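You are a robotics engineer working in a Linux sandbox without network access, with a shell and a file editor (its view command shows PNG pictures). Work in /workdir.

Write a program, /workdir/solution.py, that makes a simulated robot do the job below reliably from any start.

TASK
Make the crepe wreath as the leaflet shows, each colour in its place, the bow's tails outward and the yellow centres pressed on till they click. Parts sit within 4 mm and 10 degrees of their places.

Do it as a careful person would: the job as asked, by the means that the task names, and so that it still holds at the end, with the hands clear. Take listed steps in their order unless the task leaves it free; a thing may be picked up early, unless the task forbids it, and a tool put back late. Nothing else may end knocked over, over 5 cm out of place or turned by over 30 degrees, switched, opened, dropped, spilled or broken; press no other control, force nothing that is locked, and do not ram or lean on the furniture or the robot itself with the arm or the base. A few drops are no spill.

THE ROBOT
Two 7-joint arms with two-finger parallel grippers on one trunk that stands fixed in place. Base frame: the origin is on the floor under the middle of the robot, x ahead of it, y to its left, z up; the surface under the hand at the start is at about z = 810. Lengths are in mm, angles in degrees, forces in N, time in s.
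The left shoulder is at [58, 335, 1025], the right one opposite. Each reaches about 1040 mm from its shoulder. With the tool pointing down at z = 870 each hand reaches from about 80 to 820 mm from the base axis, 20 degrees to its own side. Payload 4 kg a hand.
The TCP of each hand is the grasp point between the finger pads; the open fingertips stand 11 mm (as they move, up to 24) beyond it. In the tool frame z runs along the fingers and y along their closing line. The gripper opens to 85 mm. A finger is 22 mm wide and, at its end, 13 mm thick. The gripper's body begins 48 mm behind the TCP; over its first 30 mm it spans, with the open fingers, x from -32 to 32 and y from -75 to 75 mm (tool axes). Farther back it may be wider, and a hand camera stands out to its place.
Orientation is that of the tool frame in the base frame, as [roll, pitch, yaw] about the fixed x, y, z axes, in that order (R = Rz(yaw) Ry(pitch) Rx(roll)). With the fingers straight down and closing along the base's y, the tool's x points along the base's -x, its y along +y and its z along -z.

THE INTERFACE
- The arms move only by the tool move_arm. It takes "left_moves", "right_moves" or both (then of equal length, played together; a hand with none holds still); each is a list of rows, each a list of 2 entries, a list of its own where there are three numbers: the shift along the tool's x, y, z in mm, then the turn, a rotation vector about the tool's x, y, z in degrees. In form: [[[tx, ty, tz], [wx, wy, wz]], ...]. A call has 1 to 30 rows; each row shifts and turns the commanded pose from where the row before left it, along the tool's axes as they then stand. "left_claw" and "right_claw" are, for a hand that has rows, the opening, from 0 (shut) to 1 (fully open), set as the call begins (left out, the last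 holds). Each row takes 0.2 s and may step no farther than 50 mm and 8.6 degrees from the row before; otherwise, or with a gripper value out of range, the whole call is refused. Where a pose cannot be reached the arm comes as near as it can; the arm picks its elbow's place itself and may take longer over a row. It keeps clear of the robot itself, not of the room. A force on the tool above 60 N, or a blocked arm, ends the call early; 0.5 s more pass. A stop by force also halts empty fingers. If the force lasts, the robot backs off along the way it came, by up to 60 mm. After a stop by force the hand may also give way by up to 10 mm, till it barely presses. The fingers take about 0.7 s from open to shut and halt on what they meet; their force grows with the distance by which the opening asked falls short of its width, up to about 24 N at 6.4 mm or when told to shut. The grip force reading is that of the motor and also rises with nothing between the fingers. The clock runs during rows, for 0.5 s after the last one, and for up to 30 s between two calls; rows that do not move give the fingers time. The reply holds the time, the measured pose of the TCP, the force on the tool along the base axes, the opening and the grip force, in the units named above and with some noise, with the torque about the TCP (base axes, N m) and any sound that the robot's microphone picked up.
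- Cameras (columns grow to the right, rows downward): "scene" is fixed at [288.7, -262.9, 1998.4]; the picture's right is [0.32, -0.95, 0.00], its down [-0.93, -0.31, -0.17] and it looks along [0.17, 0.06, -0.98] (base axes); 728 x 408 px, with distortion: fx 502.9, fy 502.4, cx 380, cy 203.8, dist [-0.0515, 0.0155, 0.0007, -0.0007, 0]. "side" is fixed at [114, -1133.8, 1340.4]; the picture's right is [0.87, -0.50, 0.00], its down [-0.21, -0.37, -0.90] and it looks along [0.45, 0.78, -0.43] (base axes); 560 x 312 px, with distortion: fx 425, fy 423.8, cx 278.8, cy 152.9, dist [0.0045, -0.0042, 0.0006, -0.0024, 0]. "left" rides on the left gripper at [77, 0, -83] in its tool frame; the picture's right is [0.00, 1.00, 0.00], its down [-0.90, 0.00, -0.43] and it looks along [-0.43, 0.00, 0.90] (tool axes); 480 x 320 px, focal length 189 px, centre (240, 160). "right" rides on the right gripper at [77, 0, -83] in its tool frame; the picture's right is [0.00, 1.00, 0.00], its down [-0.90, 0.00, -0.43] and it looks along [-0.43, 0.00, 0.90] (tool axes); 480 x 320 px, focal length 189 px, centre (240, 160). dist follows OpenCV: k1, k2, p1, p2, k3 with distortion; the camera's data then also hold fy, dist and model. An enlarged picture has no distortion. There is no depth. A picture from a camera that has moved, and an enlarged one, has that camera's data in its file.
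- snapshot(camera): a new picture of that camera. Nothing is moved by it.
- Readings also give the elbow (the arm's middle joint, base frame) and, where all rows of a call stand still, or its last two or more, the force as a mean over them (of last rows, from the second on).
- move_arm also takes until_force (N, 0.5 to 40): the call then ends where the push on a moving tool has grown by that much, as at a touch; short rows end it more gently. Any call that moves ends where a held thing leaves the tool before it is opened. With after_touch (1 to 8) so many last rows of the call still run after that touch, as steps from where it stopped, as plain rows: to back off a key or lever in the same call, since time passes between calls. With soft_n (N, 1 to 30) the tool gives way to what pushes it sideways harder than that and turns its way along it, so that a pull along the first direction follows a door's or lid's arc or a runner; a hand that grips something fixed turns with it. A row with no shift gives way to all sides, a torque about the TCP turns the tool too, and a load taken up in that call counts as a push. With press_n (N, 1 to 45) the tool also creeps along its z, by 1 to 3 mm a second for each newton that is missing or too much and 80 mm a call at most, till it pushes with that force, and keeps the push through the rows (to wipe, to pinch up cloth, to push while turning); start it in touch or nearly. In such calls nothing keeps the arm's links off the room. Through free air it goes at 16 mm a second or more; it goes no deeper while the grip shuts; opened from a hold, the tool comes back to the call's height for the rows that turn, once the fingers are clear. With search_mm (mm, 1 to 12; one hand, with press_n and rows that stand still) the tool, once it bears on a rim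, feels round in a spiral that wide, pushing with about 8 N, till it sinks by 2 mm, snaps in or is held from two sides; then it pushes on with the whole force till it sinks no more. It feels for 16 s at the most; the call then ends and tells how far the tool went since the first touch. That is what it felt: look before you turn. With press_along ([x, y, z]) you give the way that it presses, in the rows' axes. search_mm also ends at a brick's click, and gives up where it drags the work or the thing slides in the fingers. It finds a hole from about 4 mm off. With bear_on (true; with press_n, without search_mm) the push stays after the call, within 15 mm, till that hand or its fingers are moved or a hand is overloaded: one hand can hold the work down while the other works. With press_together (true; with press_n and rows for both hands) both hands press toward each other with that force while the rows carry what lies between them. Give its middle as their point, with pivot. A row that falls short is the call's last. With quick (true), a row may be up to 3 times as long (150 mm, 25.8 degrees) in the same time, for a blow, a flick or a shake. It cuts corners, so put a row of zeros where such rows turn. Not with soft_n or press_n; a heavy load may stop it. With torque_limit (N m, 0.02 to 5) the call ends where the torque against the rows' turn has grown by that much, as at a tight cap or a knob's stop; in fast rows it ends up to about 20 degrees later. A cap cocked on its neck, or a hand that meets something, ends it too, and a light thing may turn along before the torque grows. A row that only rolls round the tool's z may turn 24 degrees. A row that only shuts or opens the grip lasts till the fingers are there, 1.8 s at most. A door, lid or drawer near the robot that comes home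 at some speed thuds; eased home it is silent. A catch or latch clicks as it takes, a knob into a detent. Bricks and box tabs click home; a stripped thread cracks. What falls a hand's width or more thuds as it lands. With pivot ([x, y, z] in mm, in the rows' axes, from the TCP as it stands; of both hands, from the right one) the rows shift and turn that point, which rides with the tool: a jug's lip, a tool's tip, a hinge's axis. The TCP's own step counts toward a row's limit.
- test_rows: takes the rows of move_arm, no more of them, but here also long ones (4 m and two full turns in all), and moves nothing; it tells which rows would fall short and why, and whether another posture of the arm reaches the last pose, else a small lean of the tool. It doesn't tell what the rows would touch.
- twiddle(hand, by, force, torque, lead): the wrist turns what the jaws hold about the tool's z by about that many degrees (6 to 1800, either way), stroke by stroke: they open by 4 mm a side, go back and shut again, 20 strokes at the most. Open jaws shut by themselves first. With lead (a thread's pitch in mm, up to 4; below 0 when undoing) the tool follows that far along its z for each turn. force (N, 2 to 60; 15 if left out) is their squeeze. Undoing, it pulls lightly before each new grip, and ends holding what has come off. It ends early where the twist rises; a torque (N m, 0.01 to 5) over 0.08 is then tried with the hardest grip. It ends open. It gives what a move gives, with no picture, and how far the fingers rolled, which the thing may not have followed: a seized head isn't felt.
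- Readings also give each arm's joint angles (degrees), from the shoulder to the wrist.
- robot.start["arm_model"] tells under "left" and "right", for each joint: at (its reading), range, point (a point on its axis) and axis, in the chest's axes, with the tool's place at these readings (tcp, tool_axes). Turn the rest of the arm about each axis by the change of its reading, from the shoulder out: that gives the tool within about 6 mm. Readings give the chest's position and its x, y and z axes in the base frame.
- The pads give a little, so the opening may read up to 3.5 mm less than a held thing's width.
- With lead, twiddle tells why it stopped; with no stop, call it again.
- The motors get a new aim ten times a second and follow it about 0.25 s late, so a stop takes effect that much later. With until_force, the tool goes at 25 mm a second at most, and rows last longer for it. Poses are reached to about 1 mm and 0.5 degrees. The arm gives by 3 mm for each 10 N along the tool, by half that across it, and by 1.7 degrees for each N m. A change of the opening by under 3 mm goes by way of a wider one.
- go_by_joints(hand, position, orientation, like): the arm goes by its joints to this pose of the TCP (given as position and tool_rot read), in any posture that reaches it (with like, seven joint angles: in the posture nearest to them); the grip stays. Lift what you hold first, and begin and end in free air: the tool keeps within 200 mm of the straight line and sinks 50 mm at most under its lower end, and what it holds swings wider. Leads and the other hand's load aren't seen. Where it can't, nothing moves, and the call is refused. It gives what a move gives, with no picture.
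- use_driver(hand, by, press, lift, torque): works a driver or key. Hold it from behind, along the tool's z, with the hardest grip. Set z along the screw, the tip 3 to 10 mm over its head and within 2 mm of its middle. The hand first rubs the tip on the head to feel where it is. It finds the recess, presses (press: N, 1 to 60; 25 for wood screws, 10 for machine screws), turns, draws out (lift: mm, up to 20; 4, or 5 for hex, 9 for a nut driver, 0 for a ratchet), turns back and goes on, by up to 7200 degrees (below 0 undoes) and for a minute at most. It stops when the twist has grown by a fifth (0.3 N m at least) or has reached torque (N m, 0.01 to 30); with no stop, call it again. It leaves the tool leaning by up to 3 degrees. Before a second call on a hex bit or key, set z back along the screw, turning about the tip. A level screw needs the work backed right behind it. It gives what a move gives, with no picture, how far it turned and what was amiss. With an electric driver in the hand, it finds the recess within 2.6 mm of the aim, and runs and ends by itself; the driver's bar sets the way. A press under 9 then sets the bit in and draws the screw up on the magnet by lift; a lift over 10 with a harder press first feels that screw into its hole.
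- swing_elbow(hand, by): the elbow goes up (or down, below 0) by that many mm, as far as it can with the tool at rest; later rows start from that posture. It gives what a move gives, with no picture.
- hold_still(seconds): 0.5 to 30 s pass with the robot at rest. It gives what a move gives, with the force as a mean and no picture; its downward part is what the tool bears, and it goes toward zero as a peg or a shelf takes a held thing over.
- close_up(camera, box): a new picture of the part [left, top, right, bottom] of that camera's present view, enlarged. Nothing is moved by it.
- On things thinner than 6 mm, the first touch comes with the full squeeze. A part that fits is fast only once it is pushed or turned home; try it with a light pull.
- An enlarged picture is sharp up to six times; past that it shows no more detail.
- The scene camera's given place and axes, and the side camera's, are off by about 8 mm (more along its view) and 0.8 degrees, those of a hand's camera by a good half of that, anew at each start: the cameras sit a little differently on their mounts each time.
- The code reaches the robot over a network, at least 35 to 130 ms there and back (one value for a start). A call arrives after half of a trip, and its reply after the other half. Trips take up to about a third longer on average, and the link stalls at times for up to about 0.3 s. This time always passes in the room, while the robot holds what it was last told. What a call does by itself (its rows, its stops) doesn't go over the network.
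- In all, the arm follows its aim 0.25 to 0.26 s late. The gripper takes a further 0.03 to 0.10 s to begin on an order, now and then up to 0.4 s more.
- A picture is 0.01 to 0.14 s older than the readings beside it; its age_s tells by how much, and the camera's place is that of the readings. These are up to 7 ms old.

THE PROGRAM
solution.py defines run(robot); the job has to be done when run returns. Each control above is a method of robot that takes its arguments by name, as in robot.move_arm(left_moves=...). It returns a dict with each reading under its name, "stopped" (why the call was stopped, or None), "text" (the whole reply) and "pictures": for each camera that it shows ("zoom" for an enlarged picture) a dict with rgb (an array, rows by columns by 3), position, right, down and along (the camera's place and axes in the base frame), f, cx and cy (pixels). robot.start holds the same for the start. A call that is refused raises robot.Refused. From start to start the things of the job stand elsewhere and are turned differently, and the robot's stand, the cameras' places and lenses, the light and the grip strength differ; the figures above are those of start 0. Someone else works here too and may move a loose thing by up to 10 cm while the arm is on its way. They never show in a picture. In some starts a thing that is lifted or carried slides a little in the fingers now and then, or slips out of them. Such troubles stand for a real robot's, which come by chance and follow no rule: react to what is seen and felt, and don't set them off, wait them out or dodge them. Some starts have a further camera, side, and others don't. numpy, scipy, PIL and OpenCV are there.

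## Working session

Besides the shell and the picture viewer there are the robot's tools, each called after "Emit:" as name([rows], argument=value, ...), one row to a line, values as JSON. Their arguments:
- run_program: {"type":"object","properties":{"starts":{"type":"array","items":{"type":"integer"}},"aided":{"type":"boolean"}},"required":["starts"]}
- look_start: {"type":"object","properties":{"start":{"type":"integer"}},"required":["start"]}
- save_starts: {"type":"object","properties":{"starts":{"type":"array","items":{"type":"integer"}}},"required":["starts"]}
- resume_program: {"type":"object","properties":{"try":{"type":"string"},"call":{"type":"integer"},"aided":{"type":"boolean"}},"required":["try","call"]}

Start 0 reads:
clock: 0.0
left_position: [429.2, 165.8, 1091.7]
left_tool_rot: [-179.9, 0.1, 180.0]
left_contact_force: [0.3, 0.8, 0.6]
left_wrist_torque: [0.0, -0.01, 0.01]
left_grip_width: 85.2
left_grasp_force: 0.1
left_joint angles: [-18.3, 22.6, -62.7, 82.4, 20.0, 86.9, 136.3]
left_elbow: [209.1, 386.7, 1412.1]
right_position: [444.1, -120.4, 1064.2]
right_tool_rot: [-180.0, 0.0, 180.0]
right_contact_force: [-0.4, 0.4, 0.5]
right_wrist_torque: [-0.02, -0.01, 0.02]
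right_grip_width: 84.9
right_grasp_force: 0.0
right_joint angles: [3.4, 21.6, -37.3, 80.9, 13.1, 81.8, 139.4]
right_elbow: [210.8, -331.4, 1416.2]
chest position: [-0.0, 0.1, 1024.8]
chest axes: [[1.0, -0.0004, 0.0], [0.0004, 1.0, 0.0], [0.0, 0.0, 1.0]]
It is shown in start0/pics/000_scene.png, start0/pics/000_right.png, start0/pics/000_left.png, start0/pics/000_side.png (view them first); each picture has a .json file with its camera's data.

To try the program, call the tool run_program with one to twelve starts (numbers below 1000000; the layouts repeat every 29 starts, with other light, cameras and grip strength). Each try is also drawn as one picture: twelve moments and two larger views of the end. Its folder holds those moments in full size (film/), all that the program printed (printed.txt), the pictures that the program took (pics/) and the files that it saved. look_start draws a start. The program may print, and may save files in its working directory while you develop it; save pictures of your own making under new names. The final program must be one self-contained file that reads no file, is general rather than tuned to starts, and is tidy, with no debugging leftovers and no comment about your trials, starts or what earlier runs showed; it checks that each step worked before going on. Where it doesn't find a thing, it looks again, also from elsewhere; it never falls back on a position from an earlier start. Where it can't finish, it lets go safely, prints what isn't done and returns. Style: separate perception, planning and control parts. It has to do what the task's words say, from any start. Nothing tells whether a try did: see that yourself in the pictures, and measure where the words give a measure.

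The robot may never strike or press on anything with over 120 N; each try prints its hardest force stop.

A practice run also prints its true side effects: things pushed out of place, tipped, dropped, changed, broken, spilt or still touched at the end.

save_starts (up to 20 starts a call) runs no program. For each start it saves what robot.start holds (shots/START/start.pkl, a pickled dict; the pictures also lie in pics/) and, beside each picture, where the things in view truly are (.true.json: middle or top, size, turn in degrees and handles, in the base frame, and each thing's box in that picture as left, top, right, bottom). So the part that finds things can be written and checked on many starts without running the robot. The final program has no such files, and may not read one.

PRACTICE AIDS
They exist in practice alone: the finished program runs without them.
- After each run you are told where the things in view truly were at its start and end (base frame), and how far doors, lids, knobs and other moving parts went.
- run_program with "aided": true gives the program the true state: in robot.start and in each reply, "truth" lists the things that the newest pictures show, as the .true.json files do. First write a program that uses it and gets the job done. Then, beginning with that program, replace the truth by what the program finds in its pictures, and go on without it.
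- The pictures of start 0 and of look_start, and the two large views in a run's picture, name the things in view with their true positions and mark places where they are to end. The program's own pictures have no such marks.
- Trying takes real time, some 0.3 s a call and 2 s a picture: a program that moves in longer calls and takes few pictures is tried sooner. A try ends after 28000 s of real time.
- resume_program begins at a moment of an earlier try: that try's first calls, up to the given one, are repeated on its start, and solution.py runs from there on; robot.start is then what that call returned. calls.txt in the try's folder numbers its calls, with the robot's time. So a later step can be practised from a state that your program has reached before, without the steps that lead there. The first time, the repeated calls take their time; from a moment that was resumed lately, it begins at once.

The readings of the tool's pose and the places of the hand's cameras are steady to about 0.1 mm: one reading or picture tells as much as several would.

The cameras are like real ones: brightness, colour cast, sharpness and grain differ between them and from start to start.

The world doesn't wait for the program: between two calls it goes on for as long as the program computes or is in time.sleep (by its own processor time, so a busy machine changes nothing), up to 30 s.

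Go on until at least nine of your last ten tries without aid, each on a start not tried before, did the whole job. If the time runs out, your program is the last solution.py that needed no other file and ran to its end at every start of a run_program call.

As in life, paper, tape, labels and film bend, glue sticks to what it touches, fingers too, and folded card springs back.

```bash
cd /workdir; ls -laR . | head -50; nproc; free -g; python3 -c "import cv2, scipy, numpy; print(cv2.__version__, scipy.__version__, numpy.__version__)"
```

```text
.:
total 16
drwxr-xr-x  4 agent agent 4096 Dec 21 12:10 .
drwxr-xr-x 22 root  root  4096 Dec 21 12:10 ..
drwxr-xr-x  2 agent agent 4096 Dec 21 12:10 pics
drwxr-xr-x  3 agent agent 4096 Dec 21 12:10 start0

./pics:
total 8
drwxr-xr-x 2 agent agent 4096 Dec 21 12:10 .
drwxr-xr-x 4 agent agent 4096 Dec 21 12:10 ..

./start0:
total 12
drwxr-xr-x 3 agent agent 4096 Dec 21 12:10 .
drwxr-xr-x 4 agent agent 4096 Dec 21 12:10 ..
drwxr-xr-x 2 agent agent 4096 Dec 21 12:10 pics

./start0/pics:
total 1172
drwxr-xr-x 2 agent agent   4096 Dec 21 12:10 .
drwxr-xr-x 3 agent agent   4096 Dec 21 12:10 ..
-rw-r--r-- 1 agent agent    193 Jan  1  1970 000_left.json
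-rw-r--r-- 1 agent agent 222553 Jan  1  1970 000_left.png
-rw-r--r-- 1 agent agent    195 Jan  1  1970 000_right.json
-rw-r--r-- 1 agent agent 260583 Jan  1  1970 000_right.png
-rw-r--r-- 1 agent agent    275 Jan  1  1970 000_scene.json
-rw-r--r-- 1 agent agent 424280 Jan  1  1970 000_scene.png
-rw-r--r-- 1 agent agent    277 Jan  1  1970 000_side.json
-rw-r--r-- 1 agent agent 261877 Jan  1  1970 000_side.png
2
               total        used        free      shared  buff/cache   available
Mem:               3           0           3           0           0           3
Swap:              0           0           0
4.12.0 1.16.1 2.3.5
```

View /workdir/start0/pics/000_scene.png

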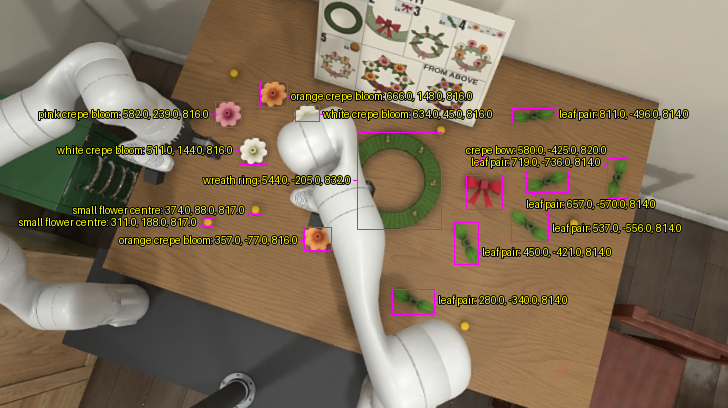

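View /workdir/start0/pics/000_right.png

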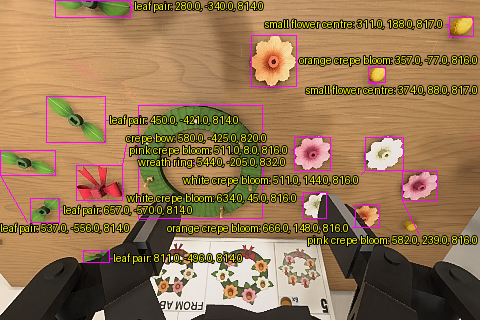

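View /workdir/start0/pics/000_left.png

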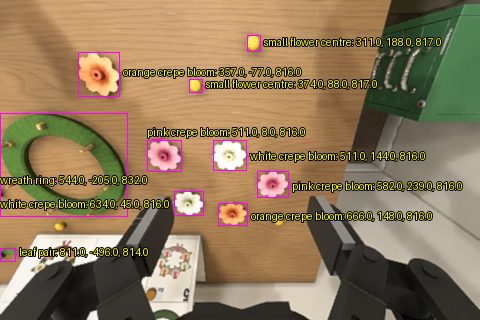

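View /workdir/start0/pics/000_side.png

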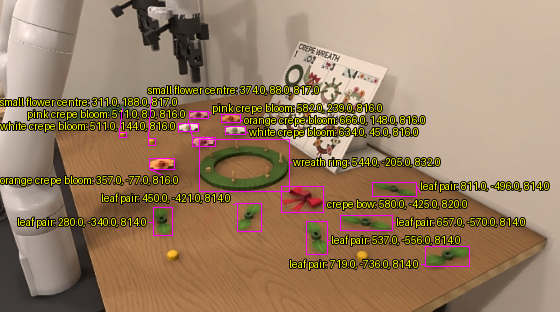

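Emit:
save_starts(starts=[0,1,2,3,4,5,6,7,8,9,10,11,12,13,14,15,16,17,18,19])

```text
shots/0: start.pkl, pics/000_scene.true.json, pics/000_right.true.json, pics/000_left.true.json, pics/000_side.true.json
shots/1: start.pkl, pics/000_scene.true.json, pics/000_right.true.json, pics/000_left.true.json, pics/000_side.true.json
shots/2: start.pkl, pics/000_scene.true.json, pics/000_right.true.json, pics/000_left.true.json, pics/000_side.true.json
shots/3: start.pkl, pics/000_scene.true.json, pics/000_right.true.json, pics/000_left.true.json, pics/000_side.true.json
shots/4: start.pkl, pics/000_scene.true.json, pics/000_right.true.json, pics/000_left.true.json, pics/000_side.true.json
shots/5: start.pkl, pics/000_scene.true.json, pics/000_right.true.json, pics/000_left.true.json, pics/000_side.true.json
shots/6: start.pkl, pics/000_scene.true.json, pics/000_right.true.json, pics/000_left.true.json, pics/000_side.true.json
shots/7: start.pkl, pics/000_scene.true.json, pics/000_right.true.json, pics/000_left.true.json, pics/000_side.true.json
shots/8: start.pkl, pics/000_scene.true.json, pics/000_right.true.json, pics/000_left.true.json, pics/000_side.true.json
shots/9: start.pkl, pics/000_scene.true.json, pics/000_right.true.json, pics/000_left.true.json, pics/000_side.true.json
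shots/10: start.pkl, pics/000_scene.true.json, pics/000_right.true.json, pics/000_left.true.json, pics/000_side.true.json
shots/11: start.pkl, pics/000_scene.true.json, pics/000_right.true.json, pics/000_left.true.json, pics/000_side.true.json
shots/12: start.pkl, pics/000_scene.true.json, pics/000_right.true.json, pics/000_left.true.json, pics/000_side.true.json
shots/13: start.pkl, pics/000_scene.true.json, pics/000_right.true.json, pics/000_left.true.json, pics/000_side.true.json
shots/14: start.pkl, pics/000_scene.true.json, pics/000_right.true.json, pics/000_left.true.json, pics/000_side.true.json
shots/15: start.pkl, pics/000_scene.true.json, pics/000_right.true.json, pics/000_left.true.json, pics/000_side.true.json
shots/16: start.pkl, pics/000_scene.true.json, pics/000_right.true.json, pics/000_left.true.json, pics/000_side.true.json
shots/17: start.pkl, pics/000_scene.true.json, pics/000_right.true.json, pics/000_left.true.json, pics/000_side.true.json
shots/18: start.pkl, pics/000_scene.true.json, pics/000_right.true.json, pics/000_left.true.json, pics/000_side.true.json
shots/19: start.pkl, pics/000_scene.true.json, pics/000_right.true.json, pics/000_left.true.json, pics/000_side.true.json
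```

```bash
cd /workdir; cat start0/pics/*.json; ls shots shots/0 shots/0/pics; cat shots/0/pics/*scene.true.json
```

```text
{"position": [352.6, 166.1, 1173.9], "right": [-0.0017, 1.0, -0.0027], "down": [0.902, 0.0028, 0.4318], "along": [0.4318, -0.0017, -0.902], "f": 188.8, "cx": 240.0, "cy": 160.0, "age_s": 0.021}{"position": [367.8, -119.2, 1147.4], "right": [-0.0014, 1.0, -0.002], "down": [0.9024, 0.0022, 0.4307], "along": [0.4307, -0.0013, -0.9024], "f": 188.8, "cx": 240.0, "cy": 160.0, "age_s": 0.036}{"position": [288.7, -262.9, 1998.4], "right": [0.3181, -0.948, 0.0], "down": [-0.9335, -0.3133, -0.1744], "along": [0.1654, 0.0555, -0.9847], "f": 502.9, "cx": 380.0, "cy": 203.8, "fy": 502.4, "dist": [-0.0515, 0.0155, 0.0007, -0.0007, 0], "model": "radial", "age_s": 0.084}{"position": [114.0, -1133.8, 1340.4], "right": [0.8662, -0.4997, 0.0], "down": [-0.2141, -0.3712, -0.9035], "along": [0.4515, 0.7826, -0.4285], "f": 425.0, "cx": 278.8, "cy": 152.9, "fy": 423.8, "dist": [0.0045, -0.0042, 0.0006, -0.0024, 0], "model": "radial", "age_s": 0.053}shots:
0
1
10
11
12
13
14
15
16
17
18
19
2
3
4
5
6
7
8
9

shots/0:
pics
start.pkl

shots/0/pics:
000_left.json
000_left.png
000_left.true.json
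000_right.json
000_right.png
000_right.true.json
000_scene.json
000_scene.png
000_scene.true.json
000_side.json
000_side.png
000_side.true.json
{"time_s": 0.0, "things": [{"name": "wreath ring", "centre": [544.0, -205.0, 832.0], "size": [240.0, 239.0, 44.0], "yaw": -92.0, "tilt": 0, "foot_top_z": [810.0, 854.0], "box": [357, 132, 441, 229]}, {"name": "leaf pair", "centre": [280.0, -340.0, 814.0], "size": [112.0, 30.0, 9.0], "yaw": 81.0, "tilt": 0, "foot_top_z": [810.0, 819.0], "box": [392, 289, 434, 314]}, {"name": "pink crepe bloom", "centre": [511.0, 8.0, 816.0], "size": [70.0, 70.0, 13.0], "yaw": -102.0, "tilt": 0, "foot_top_z": [810.0, 823.0]}, {"name": "leaf pair", "centre": [450.0, -421.0, 814.0], "size": [112.0, 30.0, 9.0], "yaw": -138.0, "tilt": 0, "foot_top_z": [810.0, 819.0], "box": [454, 222, 478, 264]}, {"name": "white crepe bloom", "centre": [511.0, 144.0, 816.0], "size": [70.0, 70.0, 13.0], "yaw": -83.0, "tilt": 0, "foot_top_z": [810.0, 823.0], "box": [239, 137, 267, 164]}, {"name": "leaf pair", "centre": [719.0, -736.0, 814.0], "size": [112.0, 30.0, 9.0], "yaw": -5.0, "tilt": 0, "foot_top_z": [810.0, 819.0], "box": [607, 158, 627, 198]}, {"name": "orange crepe bloom", "centre": [666.0, 148.0, 816.0], "size": [70.0, 70.0, 13.0], "yaw": -82.0, "tilt": 0, "foot_top_z": [810.0, 823.0], "box": [260, 81, 287, 107]}, {"name": "leaf pair", "centre": [657.0, -570.0, 814.0], "size": [112.0, 30.0, 9.0], "yaw": -53.0, "tilt": 0, "foot_top_z": [810.0, 819.0], "box": [526, 171, 568, 192]}, {"name": "pink crepe bloom", "centre": [582.0, 239.0, 816.0], "size": [70.0, 70.0, 13.0], "yaw": 3.0, "tilt": 0, "foot_top_z": [810.0, 823.0], "box": [215, 101, 241, 127]}, {"name": "leaf pair", "centre": [811.0, -496.0, 814.0], "size": [112.0, 30.0, 9.0], "yaw": 117.0, "tilt": 0, "foot_top_z":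 [810.0, 819.0], "box": [512, 108, 555, 123]}, {"name": "white crepe bloom", "centre": [634.0, 45.0, 816.0], "size": [70.0, 70.0, 13.0], "yaw": -4.0, "tilt": 0, "foot_top_z": [810.0, 823.0], "box": [295, 105, 319, 121]}, {"name": "leaf pair", "centre": [537.0, -556.0, 814.0], "size": [112.0, 30.0, 9.0], "yaw": -111.0, "tilt": 0, "foot_top_z": [810.0, 819.0], "box": [511, 211, 548, 241]}, {"name": "orange crepe bloom", "centre": [357.0, -77.0, 816.0], "size": [70.0, 70.0, 13.0], "yaw": 90.0, "tilt": 0, "foot_top_z": [810.0, 823.0], "box": [304, 227, 331, 250]}, {"name": "crepe bow", "centre": [580.0, -425.0, 820.0], "size": [73.0, 84.0, 21.0], "yaw": -173.0, "tilt": 0, "foot_top_z": [810.0, 831.0], "box": [466, 175, 502, 209]}, {"name": "small flower centre", "centre": [311.0, 188.0, 817.0], "size": [21.0, 20.0, 14.0], "yaw": -7.0, "tilt": 0, "foot_top_z": [810.0, 824.0], "box": [203, 218, 213, 226]}, {"name": "small flower centre", "centre": [374.0, 88.0, 817.0], "size": [21.0, 20.0, 14.0], "yaw": -105.0, "tilt": 0, "foot_top_z": [810.0, 824.0], "box": [251, 205, 261, 214]}]}
```

```bash
cd /workdir; python3 -c "
import pickle, numpy as np
s=pickle.load(open('shots/0/start.pkl','rb'))
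for k,v in s.items():
    if k=='pictures':
        for c,p in v.items(): print(c,{a:(b.shape if a=='rgb' else b) for a,b in p.items()})
    else: print(k,repr(v))
"
python3 -c "
from PIL import Image
import glob
W=Image.new('RGB',(728*3,408*3))
for i in range(9):
    W.paste(Image.open(f'/workdir/shots/{i}/pics/000_scene.png'),((i%3)*728,(i//3)*408))
W.save('/workdir/pics/m0.png')
W=Image.new('RGB',(728*3,408*3))
for i in range(9):
    W.paste(Image.open(f'/workdir/shots/{i+9}/pics/000_scene.png'),((i%3)*728,(i//3)*408))
W.save('/workdir/pics/m1.png')
"
```

```text
stopped None
text 'clock: 0.0\nleft_position: [429.2, 165.8, 1091.7]\nleft_tool_rot: [-179.9, 0.1, 180.0]\nleft_contact_force: [0.3, 0.8, 0.6]\nleft_wrist_torque: [0.0, -0.01, 0.01]\nleft_grip_width: 85.2\nleft_grasp_force: 0.1\nleft_joint angles: [-18.3, 22.6, -62.7, 82.4, 20.0, 86.9, 136.3]\nleft_elbow: [209.1, 386.7, 1412.1]\nright_position: [444.1, -120.4, 1064.2]\nright_tool_rot: [-180.0, 0.0, 180.0]\nright_contact_force: [-0.4, 0.4, 0.5]\nright_wrist_torque: [-0.02, -0.01, 0.02]\nright_grip_width: 84.9\nright_grasp_force: 0.0\nright_joint angles: [3.4, 21.6, -37.3, 80.9, 13.1, 81.8, 139.4]\nright_elbow: [210.8, -331.4, 1416.2]\nchest position: [-0.0, 0.1, 1024.8]\nchest axes: [[1.0, -0.0004, 0.0], [0.0004, 1.0, 0.0], [0.0, 0.0, 1.0]]'
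clock 0.0
left_position [429.2, 165.8, 1091.7]
left_tool_rot [-179.9, 0.1, 180.0]
left_contact_force [0.3, 0.8, 0.6]
left_wrist_torque [0.0, -0.01, 0.01]
left_grip_width 85.2
left_grasp_force 0.1
left_joint angles [-18.3, 22.6, -62.7, 82.4, 20.0, 86.9, 136.3]
left_elbow [209.1, 386.7, 1412.1]
right_position [444.1, -120.4, 1064.2]
right_tool_rot [-180.0, 0.0, 180.0]
right_contact_force [-0.4, 0.4, 0.5]
right_wrist_torque [-0.02, -0.01, 0.02]
right_grip_width 84.9
right_grasp_force 0.0
right_joint angles [3.4, 21.6, -37.3, 80.9, 13.1, 81.8, 139.4]
right_elbow [210.8, -331.4, 1416.2]
chest position [-0.0, 0.1, 1024.8]
chest axes [[1.0, -0.0004, 0.0], [0.0004, 1.0, 0.0], [0.0, 0.0, 1.0]]
scene {'position': array([ 288.7, -262.9, 1998.4]), 'right': array([ 0.3181, -0.948 ,  0.    ]), 'down': array([-0.9335, -0.3133, -0.1744]), 'along': array([ 0.1654,  0.0555, -0.9847]), 'f': 502.9, 'cx': 380.0, 'cy': 203.8, 'fy': 502.4, 'dist': array([-0.0515,  0.0155,  0.0007, -0.0007,  0.    ]), 'model': 'radial', 'age_s': 0.084, 'rgb': (408, 728, 3)}
right {'position': array([ 367.8, -119.2, 1147.4]), 'right': array([-0.0014,  1.    , -0.002 ]), 'down': array([0.9024, 0.0022, 0.4307]), 'along': array([ 0.4307, -0.0013, -0.9024]), 'f': 188.8, 'cx': 240.0, 'cy': 160.0, 'age_s': 0.036, 'rgb': (320, 480, 3)}
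left {'position': array([ 352.6,  166.1, 1173.9]), 'right': array([-0.0017,  1.    , -0.0027]), 'down': array([0.902 , 0.0028, 0.4318]), 'along': array([ 0.4318, -0.0017, -0.902 ]), 'f': 188.8, 'cx': 240.0, 'cy': 160.0, 'age_s': 0.021, 'rgb': (320, 480, 3)}
side {'position': array([  114. , -1133.8,  1340.4]), 'right': array([ 0.8662, -0.4997,  0.    ]), 'down': array([-0.2141, -0.3712, -0.9035]), 'along': array([ 0.4515,  0.7826, -0.4285]), 'f': 425.0, 'cx': 278.8, 'cy': 152.9, 'fy': 423.8, 'dist': array([ 0.0045, -0.0042,  0.0006, -0.0024,  0.    ]), 'model': 'radial', 'age_s': 0.053, 'rgb': (312, 560, 3)}
arm_model {'left': {'at': [-18.29, 22.61, -62.75, 82.41, 20.01, 86.9, 136.34], 'range': [[-175.0, 175.0], [-126.0, 126.0], [-175.0, 175.0], [2.0, 145.0], [-175.0, 175.0], [-117.0, 117.0], [-175.0, 175.0]], 'point': [[60.0, 330.0, -128.4], [58.3, 335.1, 0.0], [133.1, 366.5, 194.2], [205.8, 387.5, 390.6], [352.4, 239.4, 381.8], [428.8, 166.3, 376.3], [428.9, 166.0, 208.8]], 'axis': [[0.0, 0.0, -1.0], [-0.3138, 0.9495, 0.0], [0.365, 0.1206, 0.9232], [0.6355, 0.6923, -0.3417], [0.7226, -0.6893, -0.0525], [0.6902, 0.7236, 0.0], [0.0011, -0.001, -1.0]], 'slides': [False, False, False, False, False, False, False], 'tcp': [429.0, 165.8, 66.8], 'tool_axes': [[-1.0, -0.0002, -0.0011], [-0.0002, 1.0, -0.001], [0.0011, -0.001, -1.0]]}, 'right': {'at': [3.38, 21.65, -37.34, 80.9, 13.06, 81.81, 139.37], 'range': [[-175.0, 175.0], [-126.0, 126.0], [-175.0, 175.0], [2.0, 145.0], [-175.0, 175.0], [-117.0, 117.0], [-175.0, 175.0]], 'point': [[60.0, -330.0, -128.4], [60.3, -335.4, 0.0], [138.2, -337.2, 195.5], [211.8, -327.7, 392.5], [364.5, -188.6, 364.2], [444.0, -120.2, 349.1], [443.8, -120.1, 181.7]], 'axis': [[0.0, 0.0, 1.0], [-0.0589, 0.9983, 0.0], [-0.3682, -0.0217, -0.9295], [-0.6096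, 0.7605, 0.2237], [-0.7514, -0.6443, 0.1425], [-0.6509, 0.7592, 0.0], [0.0001, 0.0, 1.0]], 'slides': [False, False, False, False, False, False, False], 'tcp': [443.8, -120.1, 39.6], 'tool_axes': [[-1.0, 0.0004, 0.0001], [0.0004, 1.0, 0.0], [-0.0001, 0.0, -1.0]]}}
```

View /workdir/pics/m0.png

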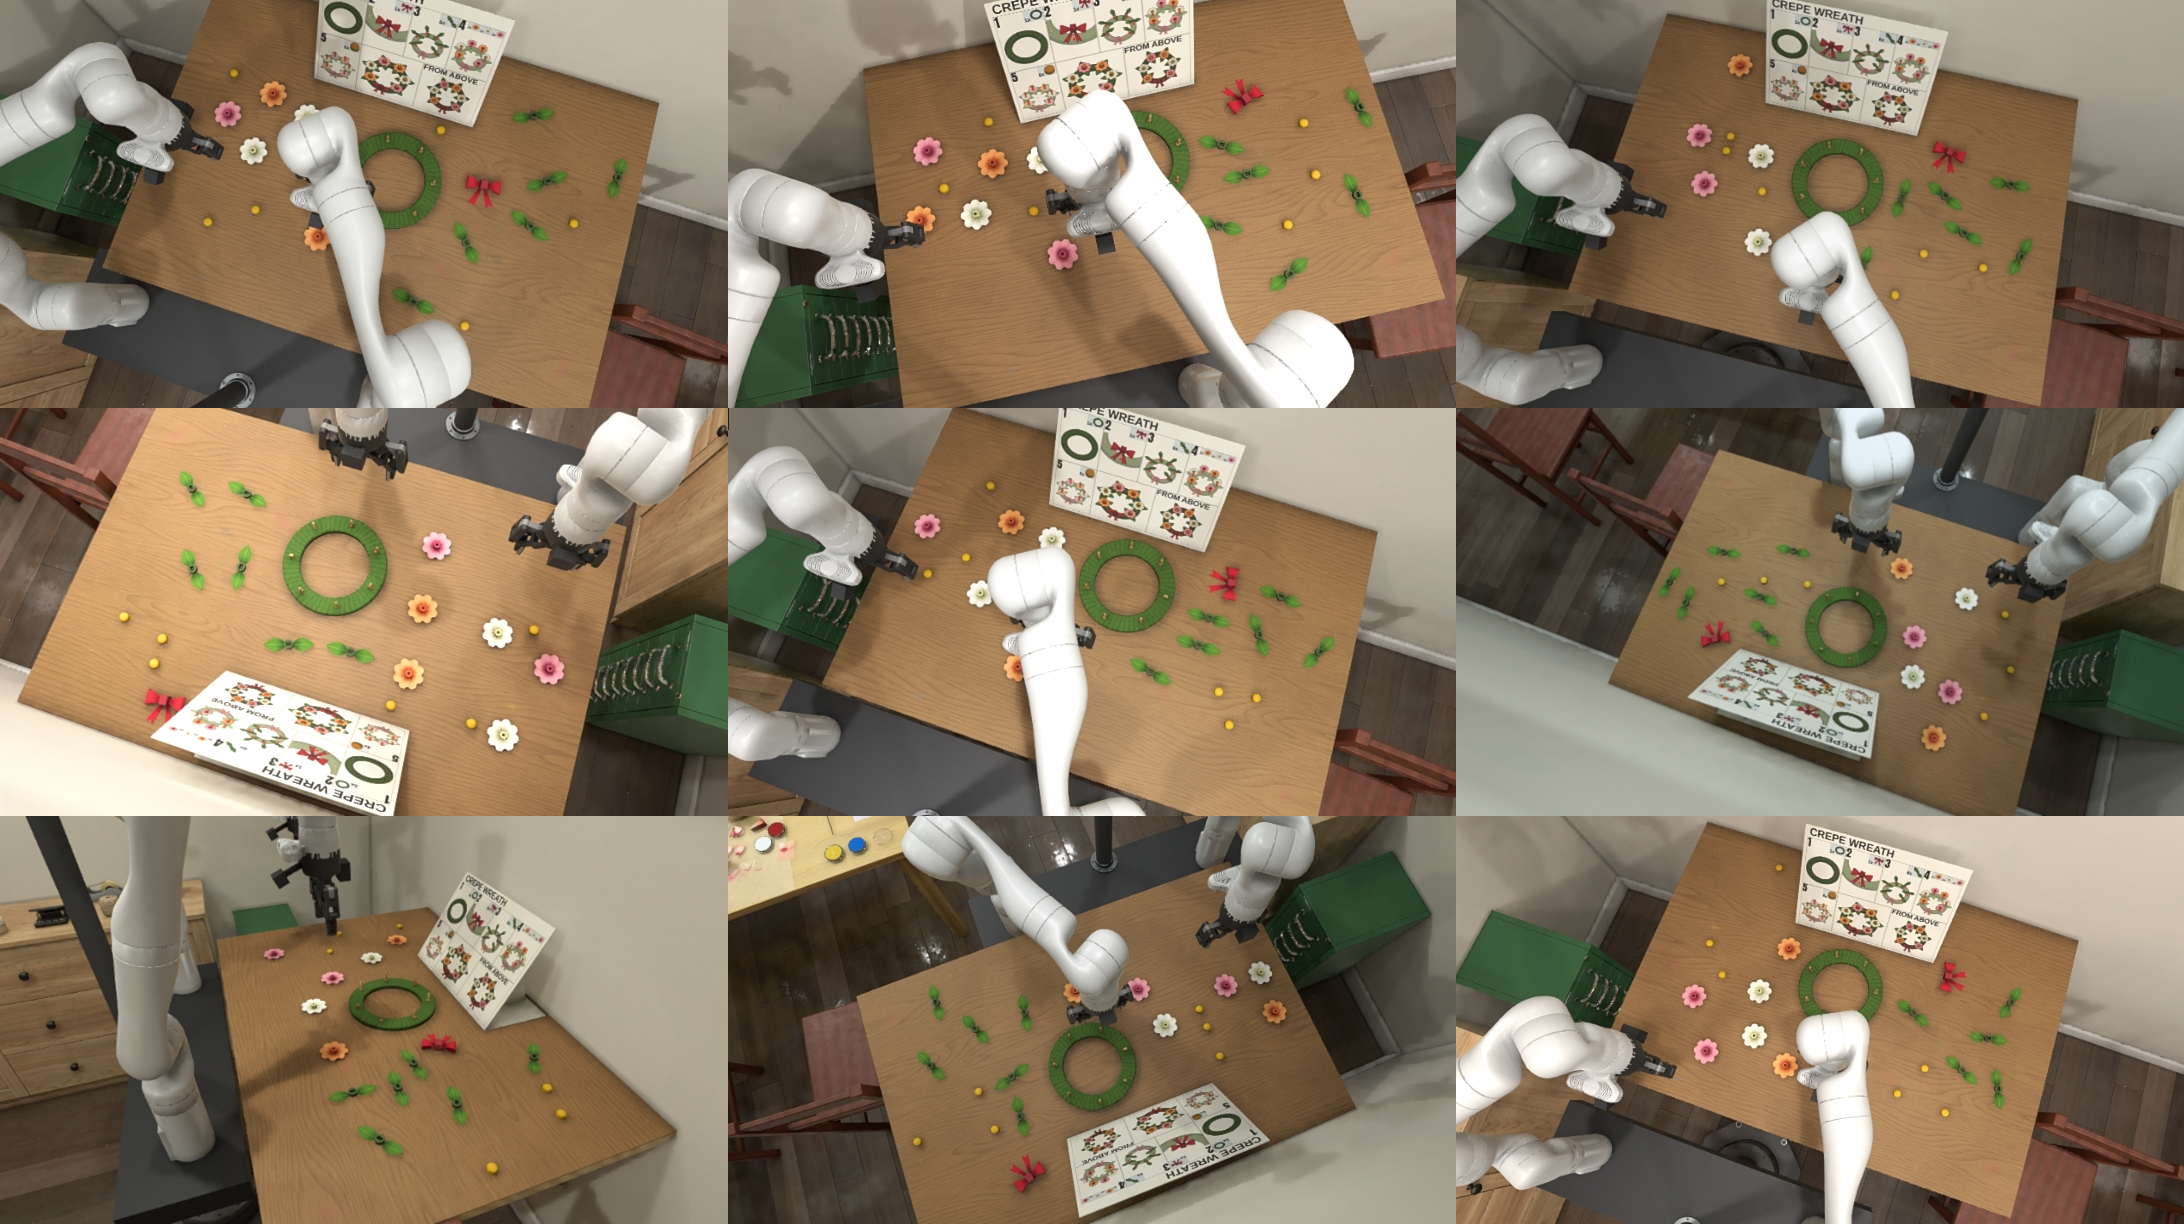

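Emit:
save_starts(starts=[20,21,22,23,24,25,26,27,28])

```text
shots/20: start.pkl, pics/000_scene.true.json, pics/000_right.true.json, pics/000_left.true.json, pics/000_side.true.json
shots/21: start.pkl, pics/000_scene.true.json, pics/000_right.true.json, pics/000_left.true.json, pics/000_side.true.json
shots/22: start.pkl, pics/000_scene.true.json, pics/000_right.true.json, pics/000_left.true.json, pics/000_side.true.json
shots/23: start.pkl, pics/000_scene.true.json, pics/000_right.true.json, pics/000_left.true.json, pics/000_side.true.json
shots/24: start.pkl, pics/000_scene.true.json, pics/000_right.true.json, pics/000_left.true.json, pics/000_side.true.json
shots/25: start.pkl, pics/000_scene.true.json, pics/000_right.true.json, pics/000_left.true.json, pics/000_side.true.json
shots/26: start.pkl, pics/000_scene.true.json, pics/000_right.true.json, pics/000_left.true.json, pics/000_side.true.json
shots/27: start.pkl, pics/000_scene.true.json, pics/000_right.true.json, pics/000_left.true.json, pics/000_side.true.json
shots/28: start.pkl, pics/000_scene.true.json, pics/000_right.true.json, pics/000_left.true.json, pics/000_side.true.json
```

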